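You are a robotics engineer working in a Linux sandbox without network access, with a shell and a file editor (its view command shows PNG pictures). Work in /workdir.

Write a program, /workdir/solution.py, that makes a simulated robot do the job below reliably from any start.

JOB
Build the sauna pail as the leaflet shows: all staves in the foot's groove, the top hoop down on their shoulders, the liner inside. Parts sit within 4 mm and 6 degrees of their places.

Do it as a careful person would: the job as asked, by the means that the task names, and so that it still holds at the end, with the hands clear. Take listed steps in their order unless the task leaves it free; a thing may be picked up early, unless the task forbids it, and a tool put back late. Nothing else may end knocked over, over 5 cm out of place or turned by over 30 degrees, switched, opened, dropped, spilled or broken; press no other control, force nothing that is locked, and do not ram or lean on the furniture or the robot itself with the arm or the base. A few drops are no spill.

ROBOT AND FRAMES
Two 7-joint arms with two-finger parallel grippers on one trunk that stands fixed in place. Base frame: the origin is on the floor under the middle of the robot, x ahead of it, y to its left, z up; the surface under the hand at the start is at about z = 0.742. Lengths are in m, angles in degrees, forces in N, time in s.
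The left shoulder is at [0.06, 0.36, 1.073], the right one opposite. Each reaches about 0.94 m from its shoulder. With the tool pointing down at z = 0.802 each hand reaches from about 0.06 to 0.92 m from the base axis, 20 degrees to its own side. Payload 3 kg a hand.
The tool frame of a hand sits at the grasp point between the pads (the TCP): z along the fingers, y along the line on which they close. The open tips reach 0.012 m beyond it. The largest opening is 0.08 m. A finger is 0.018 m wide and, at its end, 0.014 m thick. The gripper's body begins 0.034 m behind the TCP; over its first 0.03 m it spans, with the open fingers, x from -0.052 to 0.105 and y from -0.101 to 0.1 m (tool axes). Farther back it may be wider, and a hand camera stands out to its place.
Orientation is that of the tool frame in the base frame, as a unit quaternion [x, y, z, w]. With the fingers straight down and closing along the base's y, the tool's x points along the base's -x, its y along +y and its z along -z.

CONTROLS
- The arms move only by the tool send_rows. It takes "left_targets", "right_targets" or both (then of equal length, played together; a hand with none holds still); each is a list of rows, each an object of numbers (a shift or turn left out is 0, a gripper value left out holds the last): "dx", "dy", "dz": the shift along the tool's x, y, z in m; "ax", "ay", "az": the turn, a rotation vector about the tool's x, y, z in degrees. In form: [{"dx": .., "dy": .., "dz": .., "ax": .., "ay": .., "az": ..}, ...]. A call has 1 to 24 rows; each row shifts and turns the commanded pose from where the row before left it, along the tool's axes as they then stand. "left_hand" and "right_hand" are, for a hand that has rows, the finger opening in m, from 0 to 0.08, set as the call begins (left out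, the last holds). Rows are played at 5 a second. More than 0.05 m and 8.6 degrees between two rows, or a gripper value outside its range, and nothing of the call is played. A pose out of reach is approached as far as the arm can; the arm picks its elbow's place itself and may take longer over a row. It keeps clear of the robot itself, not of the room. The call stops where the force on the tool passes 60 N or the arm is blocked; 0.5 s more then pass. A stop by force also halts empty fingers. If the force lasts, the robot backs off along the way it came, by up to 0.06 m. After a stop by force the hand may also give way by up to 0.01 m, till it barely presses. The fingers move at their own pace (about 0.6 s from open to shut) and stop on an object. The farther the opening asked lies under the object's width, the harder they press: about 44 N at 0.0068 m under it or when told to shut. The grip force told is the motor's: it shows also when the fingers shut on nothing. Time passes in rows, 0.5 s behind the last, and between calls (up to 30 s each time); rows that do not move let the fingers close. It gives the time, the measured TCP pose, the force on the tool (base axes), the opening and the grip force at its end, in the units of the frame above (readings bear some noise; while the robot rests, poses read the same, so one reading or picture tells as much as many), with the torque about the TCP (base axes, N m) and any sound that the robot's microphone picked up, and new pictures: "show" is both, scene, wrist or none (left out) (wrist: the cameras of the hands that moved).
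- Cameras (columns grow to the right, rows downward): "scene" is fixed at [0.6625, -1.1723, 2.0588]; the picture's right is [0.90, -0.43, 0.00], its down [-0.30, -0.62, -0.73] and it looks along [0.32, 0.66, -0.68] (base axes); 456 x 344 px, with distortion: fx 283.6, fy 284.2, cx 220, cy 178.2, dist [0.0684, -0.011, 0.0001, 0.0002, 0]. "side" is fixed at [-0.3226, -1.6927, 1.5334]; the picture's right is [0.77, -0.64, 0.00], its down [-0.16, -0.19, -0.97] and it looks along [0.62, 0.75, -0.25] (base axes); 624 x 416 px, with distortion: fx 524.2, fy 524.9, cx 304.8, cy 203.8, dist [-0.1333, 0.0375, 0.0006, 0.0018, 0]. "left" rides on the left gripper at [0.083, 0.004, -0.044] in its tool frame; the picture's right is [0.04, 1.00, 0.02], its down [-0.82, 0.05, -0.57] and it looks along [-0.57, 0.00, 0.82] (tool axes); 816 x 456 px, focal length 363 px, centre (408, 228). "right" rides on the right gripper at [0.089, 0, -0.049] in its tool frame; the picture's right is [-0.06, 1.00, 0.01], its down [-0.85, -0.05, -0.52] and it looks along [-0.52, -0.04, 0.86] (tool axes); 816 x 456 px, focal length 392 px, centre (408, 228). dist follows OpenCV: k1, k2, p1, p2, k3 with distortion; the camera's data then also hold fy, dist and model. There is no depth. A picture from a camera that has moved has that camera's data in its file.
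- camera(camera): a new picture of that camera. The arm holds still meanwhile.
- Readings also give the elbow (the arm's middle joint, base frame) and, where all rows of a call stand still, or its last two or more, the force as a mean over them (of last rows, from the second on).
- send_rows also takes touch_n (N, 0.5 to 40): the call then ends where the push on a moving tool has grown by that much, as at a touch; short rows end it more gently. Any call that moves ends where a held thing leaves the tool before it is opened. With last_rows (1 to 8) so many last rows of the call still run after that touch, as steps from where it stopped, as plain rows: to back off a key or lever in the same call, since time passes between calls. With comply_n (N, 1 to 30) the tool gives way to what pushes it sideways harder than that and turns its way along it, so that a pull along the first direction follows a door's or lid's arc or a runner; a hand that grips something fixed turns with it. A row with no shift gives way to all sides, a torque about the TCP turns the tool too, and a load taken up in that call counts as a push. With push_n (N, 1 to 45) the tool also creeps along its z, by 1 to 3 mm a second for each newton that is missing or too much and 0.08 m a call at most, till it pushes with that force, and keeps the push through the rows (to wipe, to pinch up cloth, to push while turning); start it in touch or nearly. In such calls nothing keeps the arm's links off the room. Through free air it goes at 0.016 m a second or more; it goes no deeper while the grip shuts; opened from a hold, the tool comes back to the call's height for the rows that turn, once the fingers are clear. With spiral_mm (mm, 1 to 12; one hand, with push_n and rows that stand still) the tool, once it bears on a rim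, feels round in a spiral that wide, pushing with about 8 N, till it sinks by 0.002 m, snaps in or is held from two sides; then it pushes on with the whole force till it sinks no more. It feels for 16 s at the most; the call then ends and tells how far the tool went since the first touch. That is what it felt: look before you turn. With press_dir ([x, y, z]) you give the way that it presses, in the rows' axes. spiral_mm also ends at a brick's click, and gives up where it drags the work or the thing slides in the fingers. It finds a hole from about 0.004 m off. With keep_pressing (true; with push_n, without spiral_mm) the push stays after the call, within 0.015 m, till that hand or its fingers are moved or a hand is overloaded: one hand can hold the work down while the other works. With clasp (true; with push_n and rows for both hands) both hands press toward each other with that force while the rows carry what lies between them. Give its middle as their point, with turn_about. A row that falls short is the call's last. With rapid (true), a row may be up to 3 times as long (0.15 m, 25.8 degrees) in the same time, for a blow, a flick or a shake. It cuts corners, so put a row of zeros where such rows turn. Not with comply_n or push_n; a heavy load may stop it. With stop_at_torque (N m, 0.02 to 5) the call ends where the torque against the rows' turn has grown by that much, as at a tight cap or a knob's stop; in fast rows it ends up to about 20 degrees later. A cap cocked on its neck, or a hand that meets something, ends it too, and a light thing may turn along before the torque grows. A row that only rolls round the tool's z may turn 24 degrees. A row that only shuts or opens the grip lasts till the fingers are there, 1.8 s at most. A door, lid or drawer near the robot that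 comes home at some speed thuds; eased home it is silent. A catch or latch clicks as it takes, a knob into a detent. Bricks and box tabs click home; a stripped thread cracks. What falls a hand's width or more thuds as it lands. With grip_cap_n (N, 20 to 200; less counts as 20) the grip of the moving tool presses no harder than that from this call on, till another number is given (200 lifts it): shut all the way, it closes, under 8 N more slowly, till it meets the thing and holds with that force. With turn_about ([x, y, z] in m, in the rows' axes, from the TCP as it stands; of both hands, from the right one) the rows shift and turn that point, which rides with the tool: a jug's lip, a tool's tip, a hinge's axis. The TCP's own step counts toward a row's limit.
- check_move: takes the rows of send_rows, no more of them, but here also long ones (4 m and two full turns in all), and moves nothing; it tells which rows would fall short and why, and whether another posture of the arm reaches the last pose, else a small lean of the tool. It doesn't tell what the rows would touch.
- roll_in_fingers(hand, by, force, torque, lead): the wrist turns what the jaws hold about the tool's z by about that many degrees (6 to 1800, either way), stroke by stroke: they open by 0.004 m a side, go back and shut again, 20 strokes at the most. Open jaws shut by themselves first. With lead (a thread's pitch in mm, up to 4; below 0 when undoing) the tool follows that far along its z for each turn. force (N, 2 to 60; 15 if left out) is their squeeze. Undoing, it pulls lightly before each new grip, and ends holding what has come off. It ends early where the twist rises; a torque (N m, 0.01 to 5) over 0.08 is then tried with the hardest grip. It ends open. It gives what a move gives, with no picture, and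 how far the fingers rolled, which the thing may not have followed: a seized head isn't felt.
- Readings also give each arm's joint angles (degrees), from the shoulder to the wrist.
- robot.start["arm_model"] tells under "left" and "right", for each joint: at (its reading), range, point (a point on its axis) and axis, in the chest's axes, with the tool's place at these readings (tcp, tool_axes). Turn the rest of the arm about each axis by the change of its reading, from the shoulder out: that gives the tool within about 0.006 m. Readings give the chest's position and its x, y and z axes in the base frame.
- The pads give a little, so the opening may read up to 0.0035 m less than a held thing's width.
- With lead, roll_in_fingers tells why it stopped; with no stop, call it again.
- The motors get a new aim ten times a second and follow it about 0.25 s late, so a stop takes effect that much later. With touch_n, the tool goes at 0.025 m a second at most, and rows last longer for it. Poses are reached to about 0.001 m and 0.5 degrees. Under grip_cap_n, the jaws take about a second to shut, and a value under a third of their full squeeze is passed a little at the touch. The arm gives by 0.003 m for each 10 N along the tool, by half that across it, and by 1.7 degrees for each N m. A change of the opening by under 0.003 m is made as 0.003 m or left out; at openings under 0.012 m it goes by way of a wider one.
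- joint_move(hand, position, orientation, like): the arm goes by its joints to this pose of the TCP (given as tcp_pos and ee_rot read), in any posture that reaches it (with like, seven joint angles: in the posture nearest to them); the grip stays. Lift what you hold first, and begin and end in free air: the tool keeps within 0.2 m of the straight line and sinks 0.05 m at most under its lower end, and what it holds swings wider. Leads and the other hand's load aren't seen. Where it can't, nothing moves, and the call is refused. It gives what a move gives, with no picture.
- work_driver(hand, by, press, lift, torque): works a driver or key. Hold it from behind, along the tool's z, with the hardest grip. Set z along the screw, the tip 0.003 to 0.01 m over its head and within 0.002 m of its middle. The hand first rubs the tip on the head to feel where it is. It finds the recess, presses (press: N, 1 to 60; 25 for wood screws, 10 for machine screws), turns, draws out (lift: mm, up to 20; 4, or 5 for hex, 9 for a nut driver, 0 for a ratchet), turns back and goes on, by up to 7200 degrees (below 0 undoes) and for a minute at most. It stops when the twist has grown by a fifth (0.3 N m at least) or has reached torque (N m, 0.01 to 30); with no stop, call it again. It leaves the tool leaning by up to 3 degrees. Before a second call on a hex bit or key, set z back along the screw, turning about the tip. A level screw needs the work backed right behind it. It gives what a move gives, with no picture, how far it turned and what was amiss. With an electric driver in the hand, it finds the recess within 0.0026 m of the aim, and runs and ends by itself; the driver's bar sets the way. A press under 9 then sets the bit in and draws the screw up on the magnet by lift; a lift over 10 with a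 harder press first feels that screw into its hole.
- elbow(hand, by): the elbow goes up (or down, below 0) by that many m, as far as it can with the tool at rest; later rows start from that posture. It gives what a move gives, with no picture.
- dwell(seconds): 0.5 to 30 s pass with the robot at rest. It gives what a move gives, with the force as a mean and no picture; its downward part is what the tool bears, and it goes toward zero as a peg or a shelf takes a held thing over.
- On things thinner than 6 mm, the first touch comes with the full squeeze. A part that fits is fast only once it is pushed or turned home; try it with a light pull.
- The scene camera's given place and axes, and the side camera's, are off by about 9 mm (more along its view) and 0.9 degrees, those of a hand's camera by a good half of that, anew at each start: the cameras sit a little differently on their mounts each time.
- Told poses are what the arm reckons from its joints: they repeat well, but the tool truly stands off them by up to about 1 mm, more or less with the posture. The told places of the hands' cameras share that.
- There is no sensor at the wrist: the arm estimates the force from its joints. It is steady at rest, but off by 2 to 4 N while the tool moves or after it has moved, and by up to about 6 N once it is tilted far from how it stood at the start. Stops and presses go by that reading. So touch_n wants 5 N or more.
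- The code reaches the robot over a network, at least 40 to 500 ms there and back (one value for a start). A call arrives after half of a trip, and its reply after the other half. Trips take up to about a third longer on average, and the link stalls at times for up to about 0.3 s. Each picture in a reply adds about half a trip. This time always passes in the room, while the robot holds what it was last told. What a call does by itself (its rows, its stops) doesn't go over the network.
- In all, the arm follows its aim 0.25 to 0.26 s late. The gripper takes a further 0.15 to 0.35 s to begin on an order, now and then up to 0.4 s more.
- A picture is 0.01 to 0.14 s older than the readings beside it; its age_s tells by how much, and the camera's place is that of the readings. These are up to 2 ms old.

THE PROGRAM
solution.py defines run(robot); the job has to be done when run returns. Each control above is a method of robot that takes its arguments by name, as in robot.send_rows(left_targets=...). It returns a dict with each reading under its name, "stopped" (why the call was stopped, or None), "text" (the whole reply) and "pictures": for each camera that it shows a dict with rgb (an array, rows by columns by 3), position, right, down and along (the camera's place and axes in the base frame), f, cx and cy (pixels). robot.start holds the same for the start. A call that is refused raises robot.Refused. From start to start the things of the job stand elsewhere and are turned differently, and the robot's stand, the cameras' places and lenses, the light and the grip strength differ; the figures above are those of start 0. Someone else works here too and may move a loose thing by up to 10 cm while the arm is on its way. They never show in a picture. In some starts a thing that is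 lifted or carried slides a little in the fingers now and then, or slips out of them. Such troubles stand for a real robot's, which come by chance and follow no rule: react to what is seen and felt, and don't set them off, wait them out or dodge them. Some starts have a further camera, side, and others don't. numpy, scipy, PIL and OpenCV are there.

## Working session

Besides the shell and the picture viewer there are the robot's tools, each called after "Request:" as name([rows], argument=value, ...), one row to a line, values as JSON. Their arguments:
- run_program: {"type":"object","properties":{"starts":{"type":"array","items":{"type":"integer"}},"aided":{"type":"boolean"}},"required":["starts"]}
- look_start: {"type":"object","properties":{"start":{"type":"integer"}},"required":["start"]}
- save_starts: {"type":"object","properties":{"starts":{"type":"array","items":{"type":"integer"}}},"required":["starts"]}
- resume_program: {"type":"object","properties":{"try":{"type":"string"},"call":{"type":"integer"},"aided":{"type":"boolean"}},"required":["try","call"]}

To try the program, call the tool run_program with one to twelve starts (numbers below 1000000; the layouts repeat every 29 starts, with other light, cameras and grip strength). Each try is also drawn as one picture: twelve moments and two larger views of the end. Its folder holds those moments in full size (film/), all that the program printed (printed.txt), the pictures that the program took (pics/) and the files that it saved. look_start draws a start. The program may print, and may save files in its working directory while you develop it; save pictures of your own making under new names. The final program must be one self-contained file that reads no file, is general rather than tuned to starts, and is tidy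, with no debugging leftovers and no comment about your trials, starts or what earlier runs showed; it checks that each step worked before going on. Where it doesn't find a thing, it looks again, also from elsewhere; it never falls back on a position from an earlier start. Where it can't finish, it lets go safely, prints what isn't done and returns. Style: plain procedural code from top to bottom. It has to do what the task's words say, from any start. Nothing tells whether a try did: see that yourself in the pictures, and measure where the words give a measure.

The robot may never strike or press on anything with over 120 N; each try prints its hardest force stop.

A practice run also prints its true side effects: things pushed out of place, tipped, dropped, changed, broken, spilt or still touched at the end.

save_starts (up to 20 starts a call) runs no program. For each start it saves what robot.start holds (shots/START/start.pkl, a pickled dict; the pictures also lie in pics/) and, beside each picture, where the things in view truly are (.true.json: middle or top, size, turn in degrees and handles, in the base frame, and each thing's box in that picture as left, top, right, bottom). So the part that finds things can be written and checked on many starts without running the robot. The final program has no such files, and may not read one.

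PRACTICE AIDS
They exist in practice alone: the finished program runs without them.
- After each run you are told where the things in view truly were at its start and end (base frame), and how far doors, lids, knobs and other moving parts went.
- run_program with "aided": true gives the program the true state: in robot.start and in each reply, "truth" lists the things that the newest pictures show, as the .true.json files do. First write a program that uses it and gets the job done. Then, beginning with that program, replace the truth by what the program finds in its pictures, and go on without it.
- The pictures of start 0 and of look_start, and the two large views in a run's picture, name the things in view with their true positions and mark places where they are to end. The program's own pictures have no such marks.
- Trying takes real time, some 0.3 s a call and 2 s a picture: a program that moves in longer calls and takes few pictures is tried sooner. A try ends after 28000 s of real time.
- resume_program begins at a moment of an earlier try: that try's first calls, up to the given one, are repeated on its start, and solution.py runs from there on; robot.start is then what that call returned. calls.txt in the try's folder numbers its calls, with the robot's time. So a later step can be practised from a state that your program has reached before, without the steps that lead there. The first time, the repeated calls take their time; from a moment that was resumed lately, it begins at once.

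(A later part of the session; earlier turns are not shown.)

```bash
cd /workdir && cat dev/p3.py dev/p4.py
```

```text
# ---------------------------------------------------------------- pictures

def make_view(job, camera, picture):
    """A picture with its lens data. For a hand's camera, the view's pose is that of the tool."""
    axes = np.array([picture["right"], picture["down"], picture["along"]], float).T
    told = frame(Rotation.from_matrix(axes).as_matrix(), picture["position"])
    image = cv2.GaussianBlur((np.asarray(picture["rgb"], np.float32) / 255 + 0.02) ** 0.7, (0, 0), 0.7)
    smooth = cv2.GaussianBlur(image, (0, 0), 1.0)
    green = (smooth[..., 1] - smooth[..., 0]) / (smooth[..., 1] + smooth[..., 0] + 0.1)
    view = {"camera": camera, "pose": told, "image": image,
            "green": np.clip((green - 0.02) / 0.04, 0, 1), "light": smooth.max(-1) > 0.35,
            "focal": np.array([picture["f"], picture.get("fy", picture["f"])]),
            "centre": np.array([picture["cx"], picture["cy"]]) - 0.5, "dist": picture.get("dist")}
    if camera in HANDS:
        first = inv(job["tool"][camera]) @ told
        mount = job["mount"].setdefault(camera, {"told": first, "pose": first})
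        view["told"] = told @ inv(mount["told"])
        view["pose"] = job["error"][camera] @ view["told"]
        view["tools"] = dict(job["tool"])
        view["openings"] = {hand: job["reply"][hand + "_gripper_width"] for hand in HANDS}
    return view


def eye_of(job, view):
    return view["pose"] @ job["mount"][view["camera"]]["pose"] if view["camera"] in HANDS else view["pose"]


def project(job, view, points, border=3):
    """Pixels of points in the base frame, and which of them are in the picture."""
    local = apply(inv(eye_of(job, view)), points)
    flat = local[..., :2] / np.maximum(local[..., 2:], 0.01)
    if view["dist"] is not None:
        square = np.minimum((flat ** 2).sum(-1, keepdims=True), 2.0)
        flat = flat * (1 + view["dist"][0] * square + view["dist"][1] * square ** 2)
    pixels = flat * view["focal"] + view["centre"]
    last = np.array(view["image"].shape[1::-1]) - 1
    return pixels, (local[..., 2] > 0.02) & ((pixels >= border) & (pixels <= last - border)).all(-1)


def look_up(layer, pixels, *channels):
    columns = np.clip(pixels[..., 0] + 0.5, 0, layer.shape[1] - 1).astype(int)
    return layer[(np.clip(pixels[..., 1] + 0.5, 0, layer.shape[0] - 1).astype(int), columns, *channels)]


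def find_board(job, views):
    """A rough pose of the foot from the green work board, or None."""
    xs, ys = np.arange(0.2, 1.4, 0.005), np.arange(-1.1, 1.1, 0.005)
    points = np.stack(np.broadcast_arrays(xs[:, None], ys[None, :], BENCH_HEIGHT + 0.012), -1)
    green, seen = np.zeros(points.shape[:2]), np.zeros(points.shape[:2])
    for view in views:
        pixels, inside = project(job, view, points)
        green += inside * look_up(view["green"], pixels)
        seen += inside
    green = (green / np.maximum(seen, 1)).astype(np.float32)
    ahead, left = np.mgrid[-55:56, -95:96] * 0.005
    best, pose = 0.15, None
    for yaw in np.arange(-30, 30.1, 1.5):
        depth, width = np.abs(np.tensordot(turn("z", -yaw)[:2, :2], [ahead, left], 1))
        board = (depth < 0.135) & (width < 0.366)
        around = (depth < 0.185) & (width < 0.416) & ~board
        match = cv2.filter2D(green, -1, board / board.sum() - around / around.sum(), borderType=cv2.BORDER_CONSTANT)
        if match.max() > best:
            best = match.max()
            pose = shift(*points[np.unravel_index(match.argmax(), match.shape)]) @ turn("z", yaw - 90) @ shift(0, 0.019, 0)
    return pose



# ---------------------------------------------------------------- fitting shapes to pictures

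def crosses(planes, points, eye):
    """Which lines from the points to the eye pass through one of these convex pieces."""
    near = np.tensordot(points, planes[..., :3], (1, 2)) + planes[..., 3] + 0.2 * MM
    far = planes[..., :3] @ eye + planes[..., 3] + 0.2 * MM
    part = near / np.where(near == far, 1e-9, near - far)
    enter = np.where(near > 0, np.where(far < 0, part, 2.0), 0.0).max(-1)
    leave = np.where(far > 0, part, 1.0).min(-1)
    return (enter < np.minimum(leave, 1.0)).any(-1)


def hidden(job, view, points, things):
    """Which points lie behind one of the things, the camera's own fingers or the other hand."""
    eye = eye_of(job, view)[:3, 3]
    covered = np.zeros(len(points), bool)
    for hand, opening in view["openings"].items():
        tool = view["pose"] if hand == view["camera"] else view["tools"][hand]
        boxes = gripper_boxes(job, hand, opening)[:6 if hand == view["camera"] else None]
        boxes = boxes + np.array([[-2, -0.5, -1], [2, 0.5, 1.5]]) * MM
        planes = np.array([np.c_[np.r_[-np.eye(3), np.eye(3)], np.r_[low, -high]] for low, high in boxes])
        covered |= crosses(planes, apply(inv(tool), points), apply(inv(tool), eye))
    rays = unit(points - eye)
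    for thing in things:
        shape = SHAPES[thing["kind"]]
        middle = apply(thing["pose"], job["scale"] * shape["middle"])
        close = ~covered & (norm(np.cross(rays, middle - eye), axis=1) < job["scale"] * shape["radius"])
        if close.any():
            local = apply(inv(thing["pose"]), np.vstack([points[close], eye])) / job["scale"]
            covered[close] = crosses(shape["planes"], local[:-1], local[-1])
    return covered


def edges_in_view(job, view, thing, things):
    """The thing's edge points that this view shows, and which of them are on its outline."""
    edges = SHAPES[thing["kind"]]["edges"]
    sight = unit(apply(inv(thing["pose"]), eye_of(job, view)[:3, 3]) - job["scale"] * edges[:, 0])
    first, second = (sight * edges[:, 2]).sum(1), (sight * edges[:, 3]).sum(1)
    outline = first * second < 0
    crease = (np.minimum(first, second) > 0.1) & ((edges[:, 2] * edges[:, 3]).sum(1) < 0.92)
    points = apply(thing["pose"], job["scale"] * edges[:, 0])
    shown = (outline | crease) & project(job, view, points)[1]
    if shown.any():
        shown[shown] = ~hidden(job, view, points[shown], things)
    return edges[shown], outline[shown]


def nearest_edges(job, view, thing, edges, reach):
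    """For each edge point the picture's edge within reach (pixels): its place, normal and strength (0 to 1)."""
    points = apply(thing["pose"], job["scale"] * edges[:, 0])
    pixels = project(job, view, points)[0]
    along = unit(project(job, view, points + MM * edges[:, 1] @ thing["pose"][:3, :3].T)[0] - pixels)
    across = along[:, ::-1] * (1, -1)
    offsets = np.arange(-np.ceil(reach) - 2, np.ceil(reach) + 2.1, 1.0 if reach > 4 else 0.5)
    profile = 0
    for aside in (-1.5, 0, 1.5):
        spots = (pixels + aside * along)[:, None] + offsets[:, None] * across[:, None]
        profile = profile + cv2.remap(view["image"], spots.astype(np.float32), None, cv2.INTER_CUBIC,
                                      borderMode=cv2.BORDER_REPLICATE) / 3
    pitch = offsets[1] - offsets[0]
    slope = norm(profile[:, 2:] - profile[:, :-2], axis=2) / (2 * pitch)
    before, here, after = slope[:, :-2], slope[:, 1:-1], slope[:, 2:]
    places = offsets[2:-2] + 0.5 * pitch * np.clip((after - before) / np.maximum(2 * here - before - after, 1e-9), -1, 1)
    strength = np.where((here > before) & (here >= after), here ** 2 / (here ** 2 + 0.015 ** 2), 0.0)
    best = np.arange(len(edges)), (strength * here ** 0.3 * np.exp(-1.5 * (places / reach) ** 2)).argmax(1)
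    return pixels + places[best][:, None] * across, across, strength[best] * (abs(places[best]) < reach)


def leeway(item, millimetres, degrees, pivot=np.eye(4), about=None):
    """How far a fit may take the pose of a thing, view or camera from a prior one, in the axes of a pivot on it."""
    spread = np.r_[np.broadcast_to(millimetres, 3) * MM, np.radians(np.broadcast_to(degrees, 3))]
    return {"item": item, "spread": spread, "pivot": pivot, "prior": item["pose"] if about is None else about}


def fit(job, views, things, leeways, reaches, scenery=(), scale_spread=1e-6):
    """Move what has leeway until the things' edges lie on the pictures' edges, searching within shrinking reaches."""
    size = 6 * len(leeways) + 1
    first_scale = job["scale"]
    for reach in reaches:
        matches = []
        for view in views:
            for thing in things:
                edges, outline = edges_in_view(job, view, thing, [*things, *scenery])
                edges, outline = (edges[outline], outline[outline]) if reach > 4 else (edges, outline)
                if len(edges) > 2:
                    found, across, strength = nearest_edges(job, view, thing, edges, reach)
                    matches.append((view, thing, edges[:, 0], found, across, strength * np.where(outline, 1.0, 0.5)))
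        for width in (0.6 * reach, 0.4 * reach, 0.3 * reach):
            stiffness = np.r_[np.ravel([way["spread"] for way in leeways]), scale_spread] ** -2.0
            offsets = [to_vector(inv(way["prior"] @ way["pivot"]) @ way["item"]["pose"] @ way["pivot"]) for way in leeways]
            normal, pull = np.diag(stiffness), -stiffness * np.r_[np.ravel(offsets), job["scale"] - first_scale]
            for view, thing, model, found, across, strength in matches:
                eye = eye_of(job, view)
                points = apply(thing["pose"], job["scale"] * model)
                local = apply(inv(eye), points)
                miss = ((found - project(job, view, points)[0]) * across).sum(1)
                rate = across * view["focal"] / local[:, 2:]
                rate = np.c_[rate, -(rate * local[:, :2]).sum(1) / local[:, 2]] @ eye[:3, :3].T
                rows = np.zeros((len(miss), size))
                rows[:, -1] = (rate @ thing["pose"][:3, :3] * model).sum(1)
                for index, way in enumerate(leeways):
                    for item, pose, sign in ((thing, thing["pose"], 1), (view, view["pose"], -1), (job["mount"][view["camera"]], eye, -1)):
                        if way["item"] is item:
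                            axes = pose @ way["pivot"]
                            push = sign * rate @ axes[:3, :3]
                            rows[:, 6 * index:6 * index + 6] = np.c_[push, np.cross(apply(inv(axes), points), push)]
                weights = strength / (1 + (miss / width) ** 2) ** 2 / (1.0 + 0.3 * reach) ** 2
                normal += rows.T @ (rows * weights[:, None])
                pull += rows.T @ (weights * miss)
            step = np.linalg.solve(normal, pull)
            job["scale"] += step[-1]
            for way, change in zip(leeways, step[:-1].reshape(-1, 6)):
                way["item"]["pose"] = way["item"]["pose"] @ way["pivot"] @ from_vector(change) @ inv(way["pivot"])


def support(job, views, thing, scenery=()):
    """The share of the thing's visible edges that the pictures confirm, and how many points were tried."""
    confirmed = tried = 0.0
    for view in views:
        edges, outline = edges_in_view(job, view, thing, [thing, *scenery])
        if len(edges):
            found, _, strength = nearest_edges(job, view, thing, edges, 2)
            miss = norm(found - project(job, view, apply(thing["pose"], job["scale"] * edges[:, 0]))[0], axis=1)
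            weights = np.where(outline, 1.0, 0.5)
            confirmed += weights @ (strength * np.exp(-0.5 * (miss / 0.8) ** 2))
            tried += weights.sum()
    return confirmed / (tried + 5), tried
```

```bash
cd /workdir && cat dev/p45.py dev/p5.py
```

```text
# ---------------------------------------------------------------- finding things

def edge_distances(view):
    """For eight directions, the distance in pixels to the picture's nearest edge of about that direction."""
    if "distances" not in view:
        dx, dy = (cv2.Sobel(view["image"], -1, *order) * 1250 for order in ((1, 0), (0, 1)))
        thin = cv2.Canny(dx.astype(np.int16), dy.astype(np.int16), 100, 220, L2gradient=True) > 0
        double = np.arctan2(-2 * (dx * dy).sum(2), (dy * dy - dx * dx).sum(2))
        layers = [cv2.distanceTransform((~thin | (np.cos(double - i * np.pi / 4) < 0.8)).astype(np.uint8), cv2.DIST_L2, 3)
                  for i in range(8)]
        view["distances"] = np.minimum(np.stack(layers, -1) + 0.5, 255).astype(np.uint8)
    return view["distances"]


def some_of(items, count):
    return items[np.random.default_rng(0).permutation(len(items))[:count]]


def placed(poses, points, weight=1.0):
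    """The points (or, with weight 0, directions) in each of many poses."""
    return points @ poses[:, :3, :3].transpose(0, 2, 1) + weight * poses[:, None, :3, 3]


def exact(pose):
    return from_vector(to_vector(pose.astype(float)))


def pixels_and_directions(job, view, points, along):
    pixels, inside = project(job, view, points)
    run = project(job, view, points + MM * along)[0] - pixels
    return pixels, np.round(np.arctan2(run[:, 1], run[:, 0]) * 8 / np.pi).astype(int) % 8, inside


def likeness(job, views, kind, poses, tolerance, shown=None):
    """A quick score from 0 to 1 for many poses of a shape: are there edges near its outline, or near the shown edges?"""
    hits, tried = np.zeros(len(poses)), np.zeros(len(poses))
    for view, edges in zip(views, shown or [some_of(SHAPES[kind]["edges"], 300 if kind == "liner" else 90)] * len(views)):
        eye = eye_of(job, view)[:3, 3]
        for first in range(0, len(poses), 2000):
            batch = poses[first:first + 2000]
            sight = (eye - batch[:, None, :3, 3]) @ batch[:, :3, :3] - job["scale"] * edges[:, 0]
            outline = np.einsum("ijk,jk->ij", sight, edges[:, 2]) * np.einsum("ijk,jk->ij", sight, edges[:, 3]) < 0
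            used = outline | (shown is not None)
            points, along = placed(batch, job["scale"] * edges[:, 0])[used], placed(batch, edges[:, 1], 0.0)[used]
            pixels, direction, inside = pixels_and_directions(job, view, points, along)
            miss = look_up(edge_distances(view), pixels, direction) * norm(points - eye, axis=1) / view["focal"][0]
            owner = first + np.nonzero(used)[0]
            hits += np.bincount(owner, inside / (1 + (miss / tolerance) ** 2), len(poses))
            tried += np.bincount(owner, inside, len(poses))
    return hits / (tried + 20)


def of_right_colour(job, views, kind, poses):
    """Those of the poses in which the views would not see bare board on a stave, nor mostly light on the black liner."""
    shape = SHAPES[kind]
    inner = shape["middle"] + (some_of(shape["cloud"], 16) - shape["middle"]) * (0.8, 0.3, 0.8)
    layer, share = ("light", 0.4) if kind == "liner" else ("green", 0.06)
    wrong, seen = np.zeros(len(poses)), np.zeros(len(poses))
    for view in views if kind != "hoop" else ():
        pixels, inside = project(job, view, placed(poses, job["scale"] * inner))
        wrong, seen = wrong + (inside * look_up(view[layer], pixels)).mean(1), seen + inside.mean(1)
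        keep = wrong < 0.15 + share * len(views)
        poses, wrong, seen = poses[keep], wrong[keep], seen[keep]
    return poses[wrong < 0.15 + share * seen]


def pose_grid(origin, half_x, half_y, pitch, attitudes):
    """Each attitude at each point of a level grid (mm) around the origin."""
    xs, ys = (np.arange(-(half // pitch), half // pitch + 1) * pitch * MM for half in (half_x, half_y))
    places = np.array([origin @ shift(x, y, 0) for x in xs for y in ys], np.float32)
    return (places[:, None] @ np.array(attitudes, np.float32)).reshape(-1, 4, 4)


def best_poses(job, views, kind, poses, tolerance, count):
    """The most likely of the poses, no two of them at the same place."""
    poses = of_right_colour(job, views, kind, poses)
    scores = likeness(job, views, kind, poses, tolerance)
    middles = placed(poses, SHAPES[kind]["middle"][None])[:, 0]
    best = []
    while len(best) < count and scores.max(initial=0) > 0.2:
        index = scores.argmax()
        best.append(exact(poses[index]))
        scores[norm(middles - middles[index], axis=1) < 4 * tolerance] = 0
    return best


def camera_leeways(job, views):
    mounts = [leeway(mount, (4, 4, 7), 0.6, about=mount["told"]) for mount in job["mount"].values()]
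    return mounts + [leeway(view, 0.8, 0.12, about=view["told"]) for view in views]


def slide_over(job, view, thing, span=50):
    """Slide and zoom the thing's edges over one picture: the best score, and the view's pose that it stands for."""
    edges = edges_in_view(job, view, thing, [thing])[0]
    points = apply(thing["pose"], job["scale"] * edges[:, 0])
    pixels, directions = pixels_and_directions(job, view, points, edges[:, 1] @ thing["pose"][:3, :3].T)[:2]
    middle = apply(inv(eye_of(job, view)), points.mean(0))
    centre = project(job, view, points.mean(0))[0]
    layers = 1 / (1 + (edge_distances(view).transpose(2, 0, 1) / np.float32(1.7)) ** 2)
    layers = np.pad(layers, ((0, 0), (2 * span, 2 * span), (2 * span, 2 * span)), constant_values=0.25)
    best = (0.0, view["pose"])
    for zoom in np.arange(0.87, 1.15, 0.012):
        corners = np.round(centre + zoom * (pixels - centre)).astype(int) + span
        corners = np.clip(corners, 0, np.array(layers.shape[:0:-1]) - 2 * span)
        scores = sum(layers[d, y:y + 2 * span, x:x + 2 * span] for (x, y), d in zip(corners, directions)) / len(pixels)
        if scores.max() > best[0]:
            pixel = centre + np.array(np.unravel_index(scores.argmax(), scores.shape))[::-1] - span
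            seen = np.r_[(pixel - view["centre"]) / view["focal"], 1.0] * middle[2] / zoom
            best = (scores.max(), shift(*eye_of(job, view)[:3, :3] @ (middle - seen)) @ view["pose"])
    return best


def find_foot(job, views):
    """Find the foot near its place on the board, and with it the kit's scale and how the cameras sit."""
    poses = pose_grid(job["board"], 60, 60, 5, [raised(turn("z", yaw), -0.003) for yaw in (-4, -2, 0, 2, 4)])
    foot = {"kind": "foot", "pose": exact(poses[likeness(job, views, "foot", poses, 5 * MM).argmax()])}
    clear = []
    for hand in HANDS:
        whole = [view for view in views if view["camera"] == hand and project(job, view, cloud_of(job, foot))[1].mean() > 0.7]
        slides = [slide_over(job, view, foot) for view in whole]
        enough = max([0.35] + [0.8 * score for score, _ in slides])
        clear += [{**view, "pose": pose} for view, (score, pose) in zip(whole, slides) if score > enough]
    ways = [leeway(foot, 20, (0.02, 0.02, 5))]
    fit(job, clear, [foot], ways + [leeway(view, 3, 0.3) for view in clear], (4, 3, 2))
    fit(job, clear, [foot], ways + camera_leeways(job, clear), (3, 3, 2), scale_spread=0.03)
    fit(job, views, [foot], ways + camera_leeways(job, views), (4, 3, 2), scale_spread=0.03)
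    log('foot',np.array([support(job, clear, foot)[0],support(job, views, foot)[0]]),[vec(inv(m['told'])@m['pose']) for m in job['mount'].values()])
    return foot if support(job, views, foot)[0] > STILL_THERE else None


def find_fingers(job, hand, views):
    """From now on, count this tool's poses from where its camera sees the open pads.

    In the mean of several pictures only the fingers stay sharp.
    """
    mean = {**views[0], "image": np.mean([view["image"] for view in views], 0), "openings": {}, "pose": np.eye(4)}
    unscaled, pads = {**job, "scale": 1.0}, {"kind": "pads", "pose": np.eye(4)}
    fit(unscaled, [mean], [pads], [leeway(pads, 1, (0.01, 0.01, 0.5))], (14, 8, 4, 2))
    offset = pads["pose"]
    log('pads',vec(offset),support(unscaled, [mean], pads))
    if support(unscaled, [mean], pads)[0] > FOUND and norm(offset[:3, 3]) < 0.003:
        job["fingers"][hand] = offset
        job["mount"][hand] = {key: inv(offset) @ pose for key, pose in job["mount"][hand].items()}
        job["tool"][hand], job["aim"][hand] = job["tool"][hand] @ offset, job["aim"][hand] @ offset


def best_nearby(job, views, shown, pose, spread, pivot, tolerance):
    """Of random poses around this one, the one in which the shown edges match the pictures best."""
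    changes = spread * job["random"].normal(size=(400, 6)) * np.linspace(0, 1, 400)[:, None] ** 0.3
    moves = np.tile(np.eye(4), (len(changes), 1, 1))
    moves[:, :3, :3], moves[:, :3, 3] = Rotation.from_rotvec(changes[:, 3:]).as_matrix(), changes[:, :3]
    poses = pose @ pivot @ moves @ inv(pivot)
    return poses[np.argmax(likeness(job, views, None, poses, tolerance, shown) - 0.001 * ((changes / spread) ** 2).sum(1))]


def track(job, views, thing, millimetres, degrees, pivot=np.eye(4)):
    """Find a thing that may be off its pose by about so much, and give its support.

    A fit from where it is thought to be competes with one after a shrinking random search.
    """
    scenery = others(job, thing)
    rover = dict(thing)
    way = leeway(rover, millimetres, degrees, pivot)
    for share, tolerance in SEARCH_ROUNDS:
        shown = [some_of(edges_in_view(job, view, rover, [rover, *scenery])[0], 100) for view in views]
        rover["pose"] = best_nearby(job, views, shown, rover["pose"], share * way["spread"], pivot, tolerance)
    fit(job, views, [rover], [way], (4, 3, 2), scenery)
    fit(job, views, [thing], [leeway(thing, millimetres, degrees, pivot)], (6, 4, 3, 2), scenery)
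    stayed, roved = (support(job, views, trial, scenery)[0] for trial in (thing, rover))
    if roved < stayed + 0.04:
        return stayed
    thing["pose"] = rover["pose"]
    return roved


def register(job, view, things):
    """Bring a view roughly into line with the things, whose places are known."""
    edges = []
    for thing in things:
        turned = edges_in_view(job, view, thing, others(job, None))[0] @ thing["pose"][:3, :3].T
        turned[:, 0] += thing["pose"][:3, 3] / job["scale"]
        edges.append(turned)
    shown, drift = [some_of(np.concatenate(edges), 250)], np.eye(4)
    for share, tolerance in SEARCH_ROUNDS:
        drift = best_nearby(job, [view], shown, drift, share * leeway(view, 1, 0.15)["spread"], view["pose"], 0.6 * tolerance)
    view["pose"] = inv(drift) @ view["pose"]


def others(job, thing):
    return [other for other in [job["rails"], *job["things"]] if other is not thing]


def overlaps(job, thing):
    """Whether the thing would share its room with a known one."""
    tree = cKDTree(np.vstack([cloud_of(job, other) for other in job["things"] if other is not thing]))
    return np.isfinite(tree.query(cloud_of(job, thing), distance_upper_bound=3 * MM)[0]).mean() > 0.15


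def missing(job, kind):
    """How many parts of a kind are not located; the handle stave counts among the staves."""
    return KIT[kind] - sum(thing["kind"].replace("handle", "stave") == kind for thing in job["things"])


def upright_poses(kind, origin, half_x, half_y):
    pitch, yaws, levels = {"stave": (4, np.arange(0, 180, 10), [0]), "hoop": (6, np.arange(0, 45, 7.5), [-9, 0]),
                           "liner": (6, [0], [-11, 0])}[kind]
    return pose_grid(origin, half_x, half_y, pitch, [raised(turn("z", yaw), z * MM) for yaw in yaws for z in levels])


def fallen_poses(job, origin, half, yaws, tilts, rolls, levels):
    """Poses of a stave that lies or leans, with its lower end within so many mm of the origin."""
    attitudes = [turn("z", yaw) @ turn("x", tilt) @ turn("z", roll) for yaw, tilt, roll in product(yaws, tilts, rolls)]
    resting = [raised(pose, -cloud_of(job, {"kind": "stave", "pose": pose})[:, 2].min()) for pose in attitudes]
    return pose_grid(origin, half, half, 5, [raised(pose, z * MM) for pose in resting for z in levels])


def examine(job, views, kind, pose):
    """The part that fits the views best near this pose, whichever way round it is, with its score."""
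    middle = shift(*job["scale"] * SHAPES[kind]["middle"])
    flips, room = [np.eye(4)], (3, 3)
    if kind == "stave" and tilt_of(pose) < FALLEN:
        flips, room = [np.eye(4), turn("z", 180)], ((2.5, 2.5, 0.4), (0.15, 0.1, 4))
    elif kind == "stave":
        flips, room = [np.eye(4)] + [turn(axis, 180) for axis in "xyz"], (4, 4)
    trials = [{"kind": kind, "pose": pose @ middle @ flip @ inv(middle)} for flip in flips]
    for trial in trials:
        trial["score"] = track(job, views, trial, *room, middle) + (0.1 if kind == "liner" else 0.0)
        if kind == "stave" and not any(thing["kind"] == "handle" for thing in job["things"]):
            top = support(job, views, {**trial, "kind": "grip"}, job["things"])[0]
            if top > 0.35 or missing(job, "stave") == 1:
                trial["kind"], trial["score"] = "handle", trial["score"] + 0.3 * (top - 0.35)
    log('cand',kind,vec(inv(job['board'])@pose),np.array([t['score'] for t in trials]))
    return max(trials, key=lambda trial: trial["score"])


def find_among(job, views, kind, poses):
    """Take into the scene the missing parts of a kind that the views show near one of these poses."""
    doubtful = []
    for pose in best_poses(job, views, kind, poses, (2.5 if kind == "stave" else 3.6) * MM, 3 * missing(job, kind) + 12):
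        if missing(job, kind) and not overlaps(job, {"kind": kind, "pose": pose}):
            part = examine(job, views, kind, pose)
            (job["things"] if part["score"] > 0.68 and not overlaps(job, part) else doubtful).append(part)
    for part in sorted(doubtful, key=lambda part: -part["score"]):
        if missing(job, kind) and part["score"] > FOUND and not overlaps(job, part):
            if not any(thing["kind"] == part["kind"] == "handle" for thing in job["things"]):
                job["things"].append(part)


def refine_scene(job, views):
    """Fit all that is found, the kit's scale and the cameras' mounts to the views together."""
    ways = [leeway(thing, 2, (2, 2, 2) if thing["kind"] in ("hoop", "liner") else (0.05, 0.05, 2)) for thing in job["things"]]
    fit(job, views, job["things"], ways + camera_leeways(job, views), (4, 4, 3, 2, 2), [job["rails"]], 0.02)
    job["board"] = job["rails"]["pose"] = job["foot"]["pose"]

SEARCH_ROUNDS = ((1.5, 2.5 * MM), (1.0, 2 * MM), (0.6, 1.5 * MM), (0.35, 1 * MM), (0.2, 0.8 * MM))
KIT = {"stave": 8, "hoop": 1, "liner": 1}
FOUND, STILL_THERE = 0.5, 0.35
FALLEN = 12

# ---------------------------------------------------------------- looking around

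def board_heading(job):
    return np.degrees(np.arctan2(job["board"][1, 1], job["board"][0, 1]))


def travel(job, hand, goal, opening=None):
    """Take the empty hand to the goal, over the top of everything on the board."""
    here = job["aim"][hand]
    height = job["board"][2, 3] + TRAVEL_HEIGHT
    if here[2, 3] < height - 0.003:
        move(job, hand, [within_reach(hand, here, height)])
    legs = [within_reach(hand, goal, height), goal] if goal[2, 3] < height - 0.003 else [goal]
    return move(job, hand, legs, opening=opening) or move(job, hand, legs, opening=opening)


def park(job, hand):
    """Take the hand aside, to where its camera watches the foot."""
    place = np.array([0.45, job["board"][1, 3] + 0.42 * SIDE[hand], job["board"][2, 3] + 0.28])
    toward = unit((job["board"][:3, 3] - place)[:2])
    travel(job, hand, tool_pose(place, np.degrees(np.arctan2(toward[1], toward[0]))) @ turn("y", -25), opening=0.08)
    job["parked"].add(hand)


def take_turn(job, hand):
    """Only one hand is over the board at a time, and it starts with its elbow up."""
    for other in set(HANDS) - {hand} - job["parked"]:
        park(job, other)
    job["parked"].discard(hand)
    if abs(job["reply"][hand + "_joint angles"][2]) > 55:
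        log('elbow',job['reply'][hand+'_joint angles'])
        note_reply(job, job["robot"].elbow(hand=hand, by=0.2))
        log('elbow',job['reply'][hand+'_joint angles'])
        job["aim"][hand] = job["tool"][hand]


def settle(job):
    note_reply(job, job["robot"].dwell(seconds=0.5))


def snap(job, hand):
    return make_view(job, hand, job["robot"].camera(camera=hand)["pictures"][hand])


def look_at(job, hand, target, heading, slant=30, height=0.0):
    """A view of the target from a heading on the board, with the line of sight at a slant from plumb."""
    mount = job["mount"][hand]["pose"]
    lean = np.clip(slant - np.degrees(np.arccos(mount[2, 2])), -20, 20)
    pose = tool_pose((0, 0, 0), board_heading(job) + heading) @ turn("y", -lean)
    height += job["board"][2, 3] + TRAVEL_HEIGHT
    eye = raised(pose, height) @ mount
    place = target - eye[:3, 3] - eye[:3, 2] * (target[2] - eye[2, 3]) / eye[2, 2]
    take_turn(job, hand)
    travel(job, hand, within_reach(hand, shift(*place) @ pose, height), opening=0.08)
    settle(job)
    return snap(job, hand)


def survey(job, hand):
    """Views of the foot and of this hand's half of the board, varied enough to calibrate its camera."""
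    views = []
    for out, depth, heading, slant, height in ((140, -20, -75, 22, 0.0), (60, -10, -35, 42, 0.02), (130, -10, 0, 25, 0.07),
                                               (300, -10, 0, 35, 0.0), (260, -20, 50, 18, 0.05), (110, -20, 90, 45, 0.0)):
        target = apply(job["board"], np.array([-SIDE[hand] * out, depth, 50]) * MM)
        views.append(look_at(job, hand, target, -SIDE[hand] * heading, slant, height))
    return views



def find_kit(job, start_views):
    """Find the board, then the foot and the loose parts. False if there is no foot to build on."""
    job["board"] = find_board(job, start_views)
    if job["board"] is None:
        return False
    views = [view for hand in HANDS for view in survey(job, hand)]
    job["foot"] = find_foot(job, views)
    if job["foot"] is None:
        return False
    job["things"], job["rails"] = [job["foot"]], {"kind": "rails", "pose": job["foot"]["pose"]}
    for kind in 2 * list(KIT):
        if missing(job, kind):
            half_x, half_y = (230, 128) if kind == "stave" else (420, 150)
            find_among(job, views, kind, upright_poses(kind, job["foot"]["pose"] @ shift(0, -0.019, 0), half_x, half_y))
            refine_scene(job, views)
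    for hand in HANDS:
        find_fingers(job, hand, [view for view in views if view["camera"] == hand])
    return True


def nearest_hand(place):
    return min(HANDS, key=lambda hand: norm(place - shoulder(hand)))


def look_around(job, place, height=0.04):
    hand = nearest_hand(place)
    views = [look_at(job, hand, place, heading, slant, height) for heading, slant in ((-65, 30), (0, 18), (65, 30))]
    return line_up(job, views)


def line_up(job, views, without=None):
    """Fit the views to the known things but one, following the foot's play in its nest, and note each arm's error."""
    foot, loose = job["foot"], loose_parts(job)
    fitted = [thing for thing in job["things"] if not any(thing is other for other in [foot, without, *loose])]
    copies = [dict(part) for part in fitted]
    things = [foot, *copies, *(part for part in loose if part is not without)]
    ways = [leeway(view, 1, 0.15) for view in views] + [leeway(part, 0.5, 0.7) for part in copies]
    ways.append(leeway(foot, (0.6, 0.6, 0.01), (0.01, 0.01, 0.5), about=job["board"]))
    before = foot["pose"]
    for view in views:
        register(job, view, things)
    fit(job, views, things, ways, (4, 3, 2), [job["rails"]] + [thing for thing in job["things"] if thing is without])
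    for part in fitted:
        part["pose"] = foot["pose"] @ inv(before) @ part["pose"]
    for view in views:
        hand, error = view["camera"], view["pose"] @ inv(view["told"])
        for poses in (job["tool"], job["aim"]):
            poses[hand] = error @ inv(job["error"][hand]) @ poses[hand]
        job["error"][hand] = error
    log('views',*[np.r_[(v['pose']-v['told'])[:3,3]*1e3,vec(v['pose']@inv(v['told']))[3:],support(job,[v],job['foot'],others(job,job['foot']))] for v in views[:2]],vec(inv(job['board'])@foot['pose'])[[0,1,5]])
    return views


def observe(job, hands, without=None):
    settle(job)
    return line_up(job, [snap(job, hand) for hand in hands], without)


def find_lost(job):
    """Look for the parts that are not where they were, first around the last known place. True once all are located."""
    places = [job["lost at"]] if "lost at" in job else []
    places += [apply(job["board"], (x, -0.02, 0)) for x in (-0.12, 0.12, -0.36, 0.36)]
    for place in places:
        if not any(missing(job, kind) for kind in KIT):
            break
        origin = job["board"] @ shift(*apply(inv(job["board"]), place) * (1, 1, 0))
        views = look_around(job, raised(origin, 0.04)[:3, 3])
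        for kind in KIT:
            if missing(job, kind):
                find_standing(job, views, kind, origin, 170, 170)
    return not any(missing(job, kind) for kind in KIT)


def lose(job, part):
    log('LOST',part['kind'],vec(inv(job['board'])@part['pose']))
    job["lost at"] = part["pose"][:3, 3]
    job["things"] = [thing for thing in job["things"] if thing is not part]


def all_in_place(job, views):
    """Check the loose parts that these views show; one that is no longer there is given up as lost."""
    gone = []
    o=[]
    for part in loose_parts(job):
        trial, scenery = dict(part), others(job, part)
        fit(job, views, [trial], [leeway(trial, 0.5, 0.2)], (4, 3, 2), scenery)
        quality, tried = support(job, views, trial, scenery)
        if tried>5: o.append(f"{part['kind'][:2]} {quality:.2f}/{tried:.0f}/{difference(trial['pose'], part['pose'])[0]*1e3:.1f}")
        if tried > 40 and quality < STILL_THERE:
            gone.append(part)
    log('check',*o)
    for part in gone:
        lose(job, part)
    return not gone
```

```bash
cd /workdir && cat dev/p6.py
```

```text
# ---------------------------------------------------------------- choosing hand and grip

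def stave_seat(job, slot):
    """Slot 0 is the far side of the foot; the others follow clockwise, seen from above."""
    return job["foot"]["pose"] @ turn("z", 180 - 45 * slot) @ kit_shift(job, 0, -GROOVE_RADIUS, GROOVE_FLOOR)


def seats(job, kind, slot):
    """The poses in which a part counts as fitted."""
    if kind in ("stave", "handle"):
        return [stave_seat(job, slot)]
    height, step = (GROOVE_FLOOR + SHOULDER, 45) if kind == "hoop" else (DISC_TOP, 30)
    return [job["foot"]["pose"] @ turn("z", yaw) @ kit_shift(job, 0, 0, height) for yaw in range(0, 360, step)]


def leaning_seats(job, slot):
    """For a seat just out of reach: the stave in the groove's mouth, leaning inward along its neighbour's edge."""
    mouth, away = stave_seat(job, slot) @ kit_shift(job, 0, 0, 15), np.sign(slot - 4.5) * 0.414 * (slot > 0)
    return [mouth @ turn("x", -tilt) @ turn("y", away * tilt) for tilt in (2, 3, 4, 5, 6)]


def tips_at(spot, heading, lean):
    """The tool pose, leaned about its closing line, that brings the lowest edge of the fingertips to the spot's height."""
    drop = 12 * np.cos(np.radians(lean)) + 9 * abs(np.sin(np.radians(lean)))
    return spot @ shift(0, 0, drop * MM) @ turn("z", heading) @ turn("y", 180 + lean)


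def grips(job, kind):
    """Ways to hold a part: the hand, the tool's pose in the part's frame, the held width and a cost."""
    options = []
    for heading in (0, 180):
        for lean in (0, -8, 8, -15, 15, -20, 20, -25, 25, -30, 30, -35, 35, -42, 42, -50, 50, -58, 58):
            cost = (lean / 20) ** 2
            if kind == "stave":
                for aside in (0, -7, 7, -13, 13, -19, 19, -24, 24):
                    options.append((tips_at(kit_shift(job, aside, 1.2, 85), heading, lean), 7.4, cost + (aside / 13) ** 2))
                spot = kit_shift(job, 0, -2.5, 83) @ turn("z", heading + 90) @ shift(5 * MM * np.sin(np.radians(lean)), 0, 0)
                options.append((tips_at(spot, 0, lean), 57, cost + 1))
            elif kind == "handle":
                options.append((tips_at(kit_shift(job, 0, 1, 138), heading, lean), 6.1, cost))
                options.append((tips_at(kit_shift(job, 0, 1, 147), heading + 90, lean), 36.4, cost + 2))
            else:
                spot, wall = (kit_shift(job, 0, HOOP_RADIUS, HOOP_TOP - 10), 2.2) if kind == "hoop" else (
                    kit_shift(job, 0, LINER_RADIUS, LINER_TOP - 15), 4)
                options += [(tips_at(turn("z", yaw) @ spot, heading, lean), wall, 3 * cost) for yaw in range(0, 360, 45)]
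    own = job["scale"] * SHAPES[kind]["cloud"]
    return [{"hand": hand, "pose": pose, "width": width * MM * job["scale"], "name": (kind, hand, index),
             "cost": cost + 1.5 * job["failed grips"].count((kind, hand, index))}
            for hand in HANDS for index, (pose, width, cost) in enumerate(options)
            if distance_to_boxes(gripper_boxes(job, hand, 0.0)[6:], apply(inv(pose), own)) > 5 * MM]


def distance_to_boxes(boxes, points):
    points = points[(abs(points[:, :2]) < 0.15).all(1) & (points[:, 2] < 0.03)]
    gaps = np.maximum(np.maximum(boxes[:, None, 0] - points, points - boxes[:, None, 1]), 0)
    return np.sqrt((gaps ** 2).sum(2).min(initial=0.02 ** 2))


def surroundings(job, part):
    return np.vstack([cloud_of(job, thing) for thing in others(job, part)])


def pose_cost(job, hand, pose, opening, cloud, margin=2.5 * MM):
    """How near a tool pose and the rise from it come to the arm's limits, the cloud, the board and the leaflet."""
    length, roll = np.min([spare_reach(hand, raised(pose, height)) for height in (0, 0.125)], axis=0)
    if length < 1.6 * margin or roll < 4000 * margin:
        return np.inf
    boxes = gripper_boxes(job, hand, opening)
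    corners = apply(inv(job["board"]) @ pose, boxes[:, np.array(list(np.ndindex(2, 2, 2))), np.arange(3)])
    leaflet = ((0.14 - corners[..., 1]) * 0.88 + corners[..., 2] * 0.48).min()
    gap = min(distance_to_boxes(boxes, apply(inv(pose), cloud)), leaflet, corners[2:, :, 2].min())
    if gap < margin:
        return np.inf
    return max(0, 0.03 - length) * 60 + max(0, 25 - roll) / 15 + max(0, 0.008 - gap) * 500


def on_board(job, pose):
    return pose[2, 3] < job["board"][2, 3] + 0.002


def release_pose(job, part, goal):
    """The hoop is let go on the staves' tips, since no finger fits inside it farther down."""
    return raised(goal, 0.025) if part["kind"] == "hoop" and not on_board(job, goal) else goal


def grip_costs(job, options, part, poses, room, wanted=True):
    """The cost of each wanted grip (columns) with the part in each of the poses (rows)."""
    cloud, costs = surroundings(job, part), np.full((len(poses), len(options)), np.inf)
    for row, column in np.argwhere(np.broadcast_to(wanted, costs.shape)):
        grip = options[column]
        costs[row, column] = pose_cost(job, grip["hand"], poses[row] @ grip["pose"], grip["width"] + room, cloud)
    return costs


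def free_places(job, part):
    """Upright poses on the board with room to set the part down."""
    tree = cKDTree(surroundings(job, part)[:, :2])
    if part["kind"] in ("stave", "handle"):
        spots, yaws = [(0, -125), (-60, -125), (60, -125), (-220, -110), (220, -110), (-230, -20), (230, -20)], range(0, 360, 45)
    else:
        spots, yaws = [(side * x, y) for side in (-1, 1) for x in (250, 290) for y in (-85, -20, 40)], (0, 22)
    poses = [job["board"] @ kit_shift(job, x, y, 0) @ turn("z", yaw) for x, y in spots for yaw in yaws]
    return [pose for pose in poses if tree.query(cloud_of(job, {**part, "pose": pose})[:, :2])[0].min() > 0.012]


def plan_route(job, parts, goals, places):
    """The cheapest transfer of one of the parts to a goal, or to a place for a change of grip on the way there; or None."""
    options = grips(job, parts[0]["kind"])
    own = np.array([grip["cost"] for grip in options])
    fitting = grip_costs(job, options, parts[0], [release_pose(job, parts[0], goal) for goal in goals], RELEASE_ROOM,
                         [[grip["width"] < 0.045 or on_board(job, goal) for grip in options] for goal in goals])
    if not np.isfinite(fitting).any():
        return None
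    taking = np.vstack([grip_costs(job, options, part, [part["pose"]], FINGER_ROOM) for part in parts])
    first, second = own + taking.min(0), own + fitting.min(0)
    index = np.argmin(first + second - own)
    cost, goal = (first + second - own)[index], goals[fitting[:, index].argmin()]
    for place in places:
        wanted = np.minimum(first + second.min(), second + first.min()) + STOPOVER_COST < cost
        if wanted.any():
            resting = grip_costs(job, options, parts[0], [place], FINGER_ROOM, wanted)[0]
            total = (first + resting).min() + (second + resting).min() + STOPOVER_COST
            if total < cost:
                cost, goal, index = total, place, np.argmin(first + resting)
    return {"part": parts[taking[:, index].argmin()], "grip": options[index], "goal": goal, "cost": cost} if cost < np.inf else None


def by_urgency(job, parts):
    """Groups of parts to try in turn. A stave that could hardly be taken once the pail stands leads, then those around it."""
    if parts[0]["kind"] == "stave":
        built = {**job, "things": [job["foot"]] + [{"kind": kind, "pose": stave_seat(job, slot)} for kind, slot in STEPS[:8]]}
        options = grips(job, "stave")
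        for part in parts:
            if (grip_costs(built, options, part, [part["pose"]], FINGER_ROOM) + [grip["cost"] for grip in options]).min() > 8:
                return [[other] for other in sorted(parts, key=lambda other: difference(other["pose"], part["pose"])[0])]
    return [parts]


def plan_step(job, parts, kind, slot):
    """The next transfer toward this seat; at need, one that sets aside a part that is in the way. None if there is none."""
    for goals in [seats(job, kind, slot)] + ([[seat] for seat in leaning_seats(job, slot)] if slot in (0, 1, 6, 7) else []):
        for group in by_urgency(job, parts):
            plan = plan_route(job, group, goals, free_places(job, group[0]))
            if plan:
                return plan
        for blocker, part in product(loose_parts(job), parts):
            cleared = {**job, "things": [thing for thing in job["things"] if thing is not blocker]}
            if blocker["kind"] != kind and difference(blocker["pose"], part["pose"])[0] < 0.2:
                places = [pose for pose in free_places(job, blocker) if difference(pose, part["pose"])[0] > 0.18]
                plan = places and plan_route(cleared, [part], goals, free_places(job, part)) and plan_route(job, [blocker], places, [])
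                if plan:
                    return plan
    return None


def press_spots(job, kind):
    """Where the shut fingertips may bear on a part, in its frame. On the hoop they pass outside the staves' tips."""
    if kind in ("stave", "handle"):
        return [kit_shift(job, 0, 2, STAVE_TOP if kind == "stave" else HANDLE_TOP) @ turn("z", yaw) for yaw in range(0, 180, 30)]
    spot = kit_shift(job, 0, 68.8, HOOP_TOP) @ shift(0, 0.014, 0) if kind == "hoop" else kit_shift(job, 0, LINER_RADIUS, LINER_TOP)
    return [turn("z", yaw) @ spot for yaw in range(0, 360, 45)]


def plan_press(job, part, seat):
    """A hand and its pose on the seated part, at a spot where the part now stands high, and that spot's offset; or None."""
    best, limit, cloud = None, np.inf, surroundings(job, part)
    for spot in press_spots(job, part["kind"]):
        offset = (part["pose"] @ spot - seat @ spot)[:3, 3]
        for hand, heading, lean in product(HANDS, (0, 180), (0, -8, 8, -15, 15, -22, 22, -30, 30, -38, 38)):
            pose, cost = tips_at(seat @ spot, heading, lean), (lean / 30) ** 2 - offset[2] / MM
            if cost < limit:
                cost += 0.5 * pose_cost(job, hand, raised(pose, 0.008), 0.0, cloud)
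            if cost < limit:
                best, limit = (hand, pose, offset), cost
    return best

FINGER_ROOM, RELEASE_ROOM, STOPOVER_COST = 0.016, 0.010, 5
STEPS = [("handle", 0)] + [("stave", slot) for slot in (1, 2, 3, 4, 7, 6, 5)] + [("hoop", None), ("liner", None)]
```

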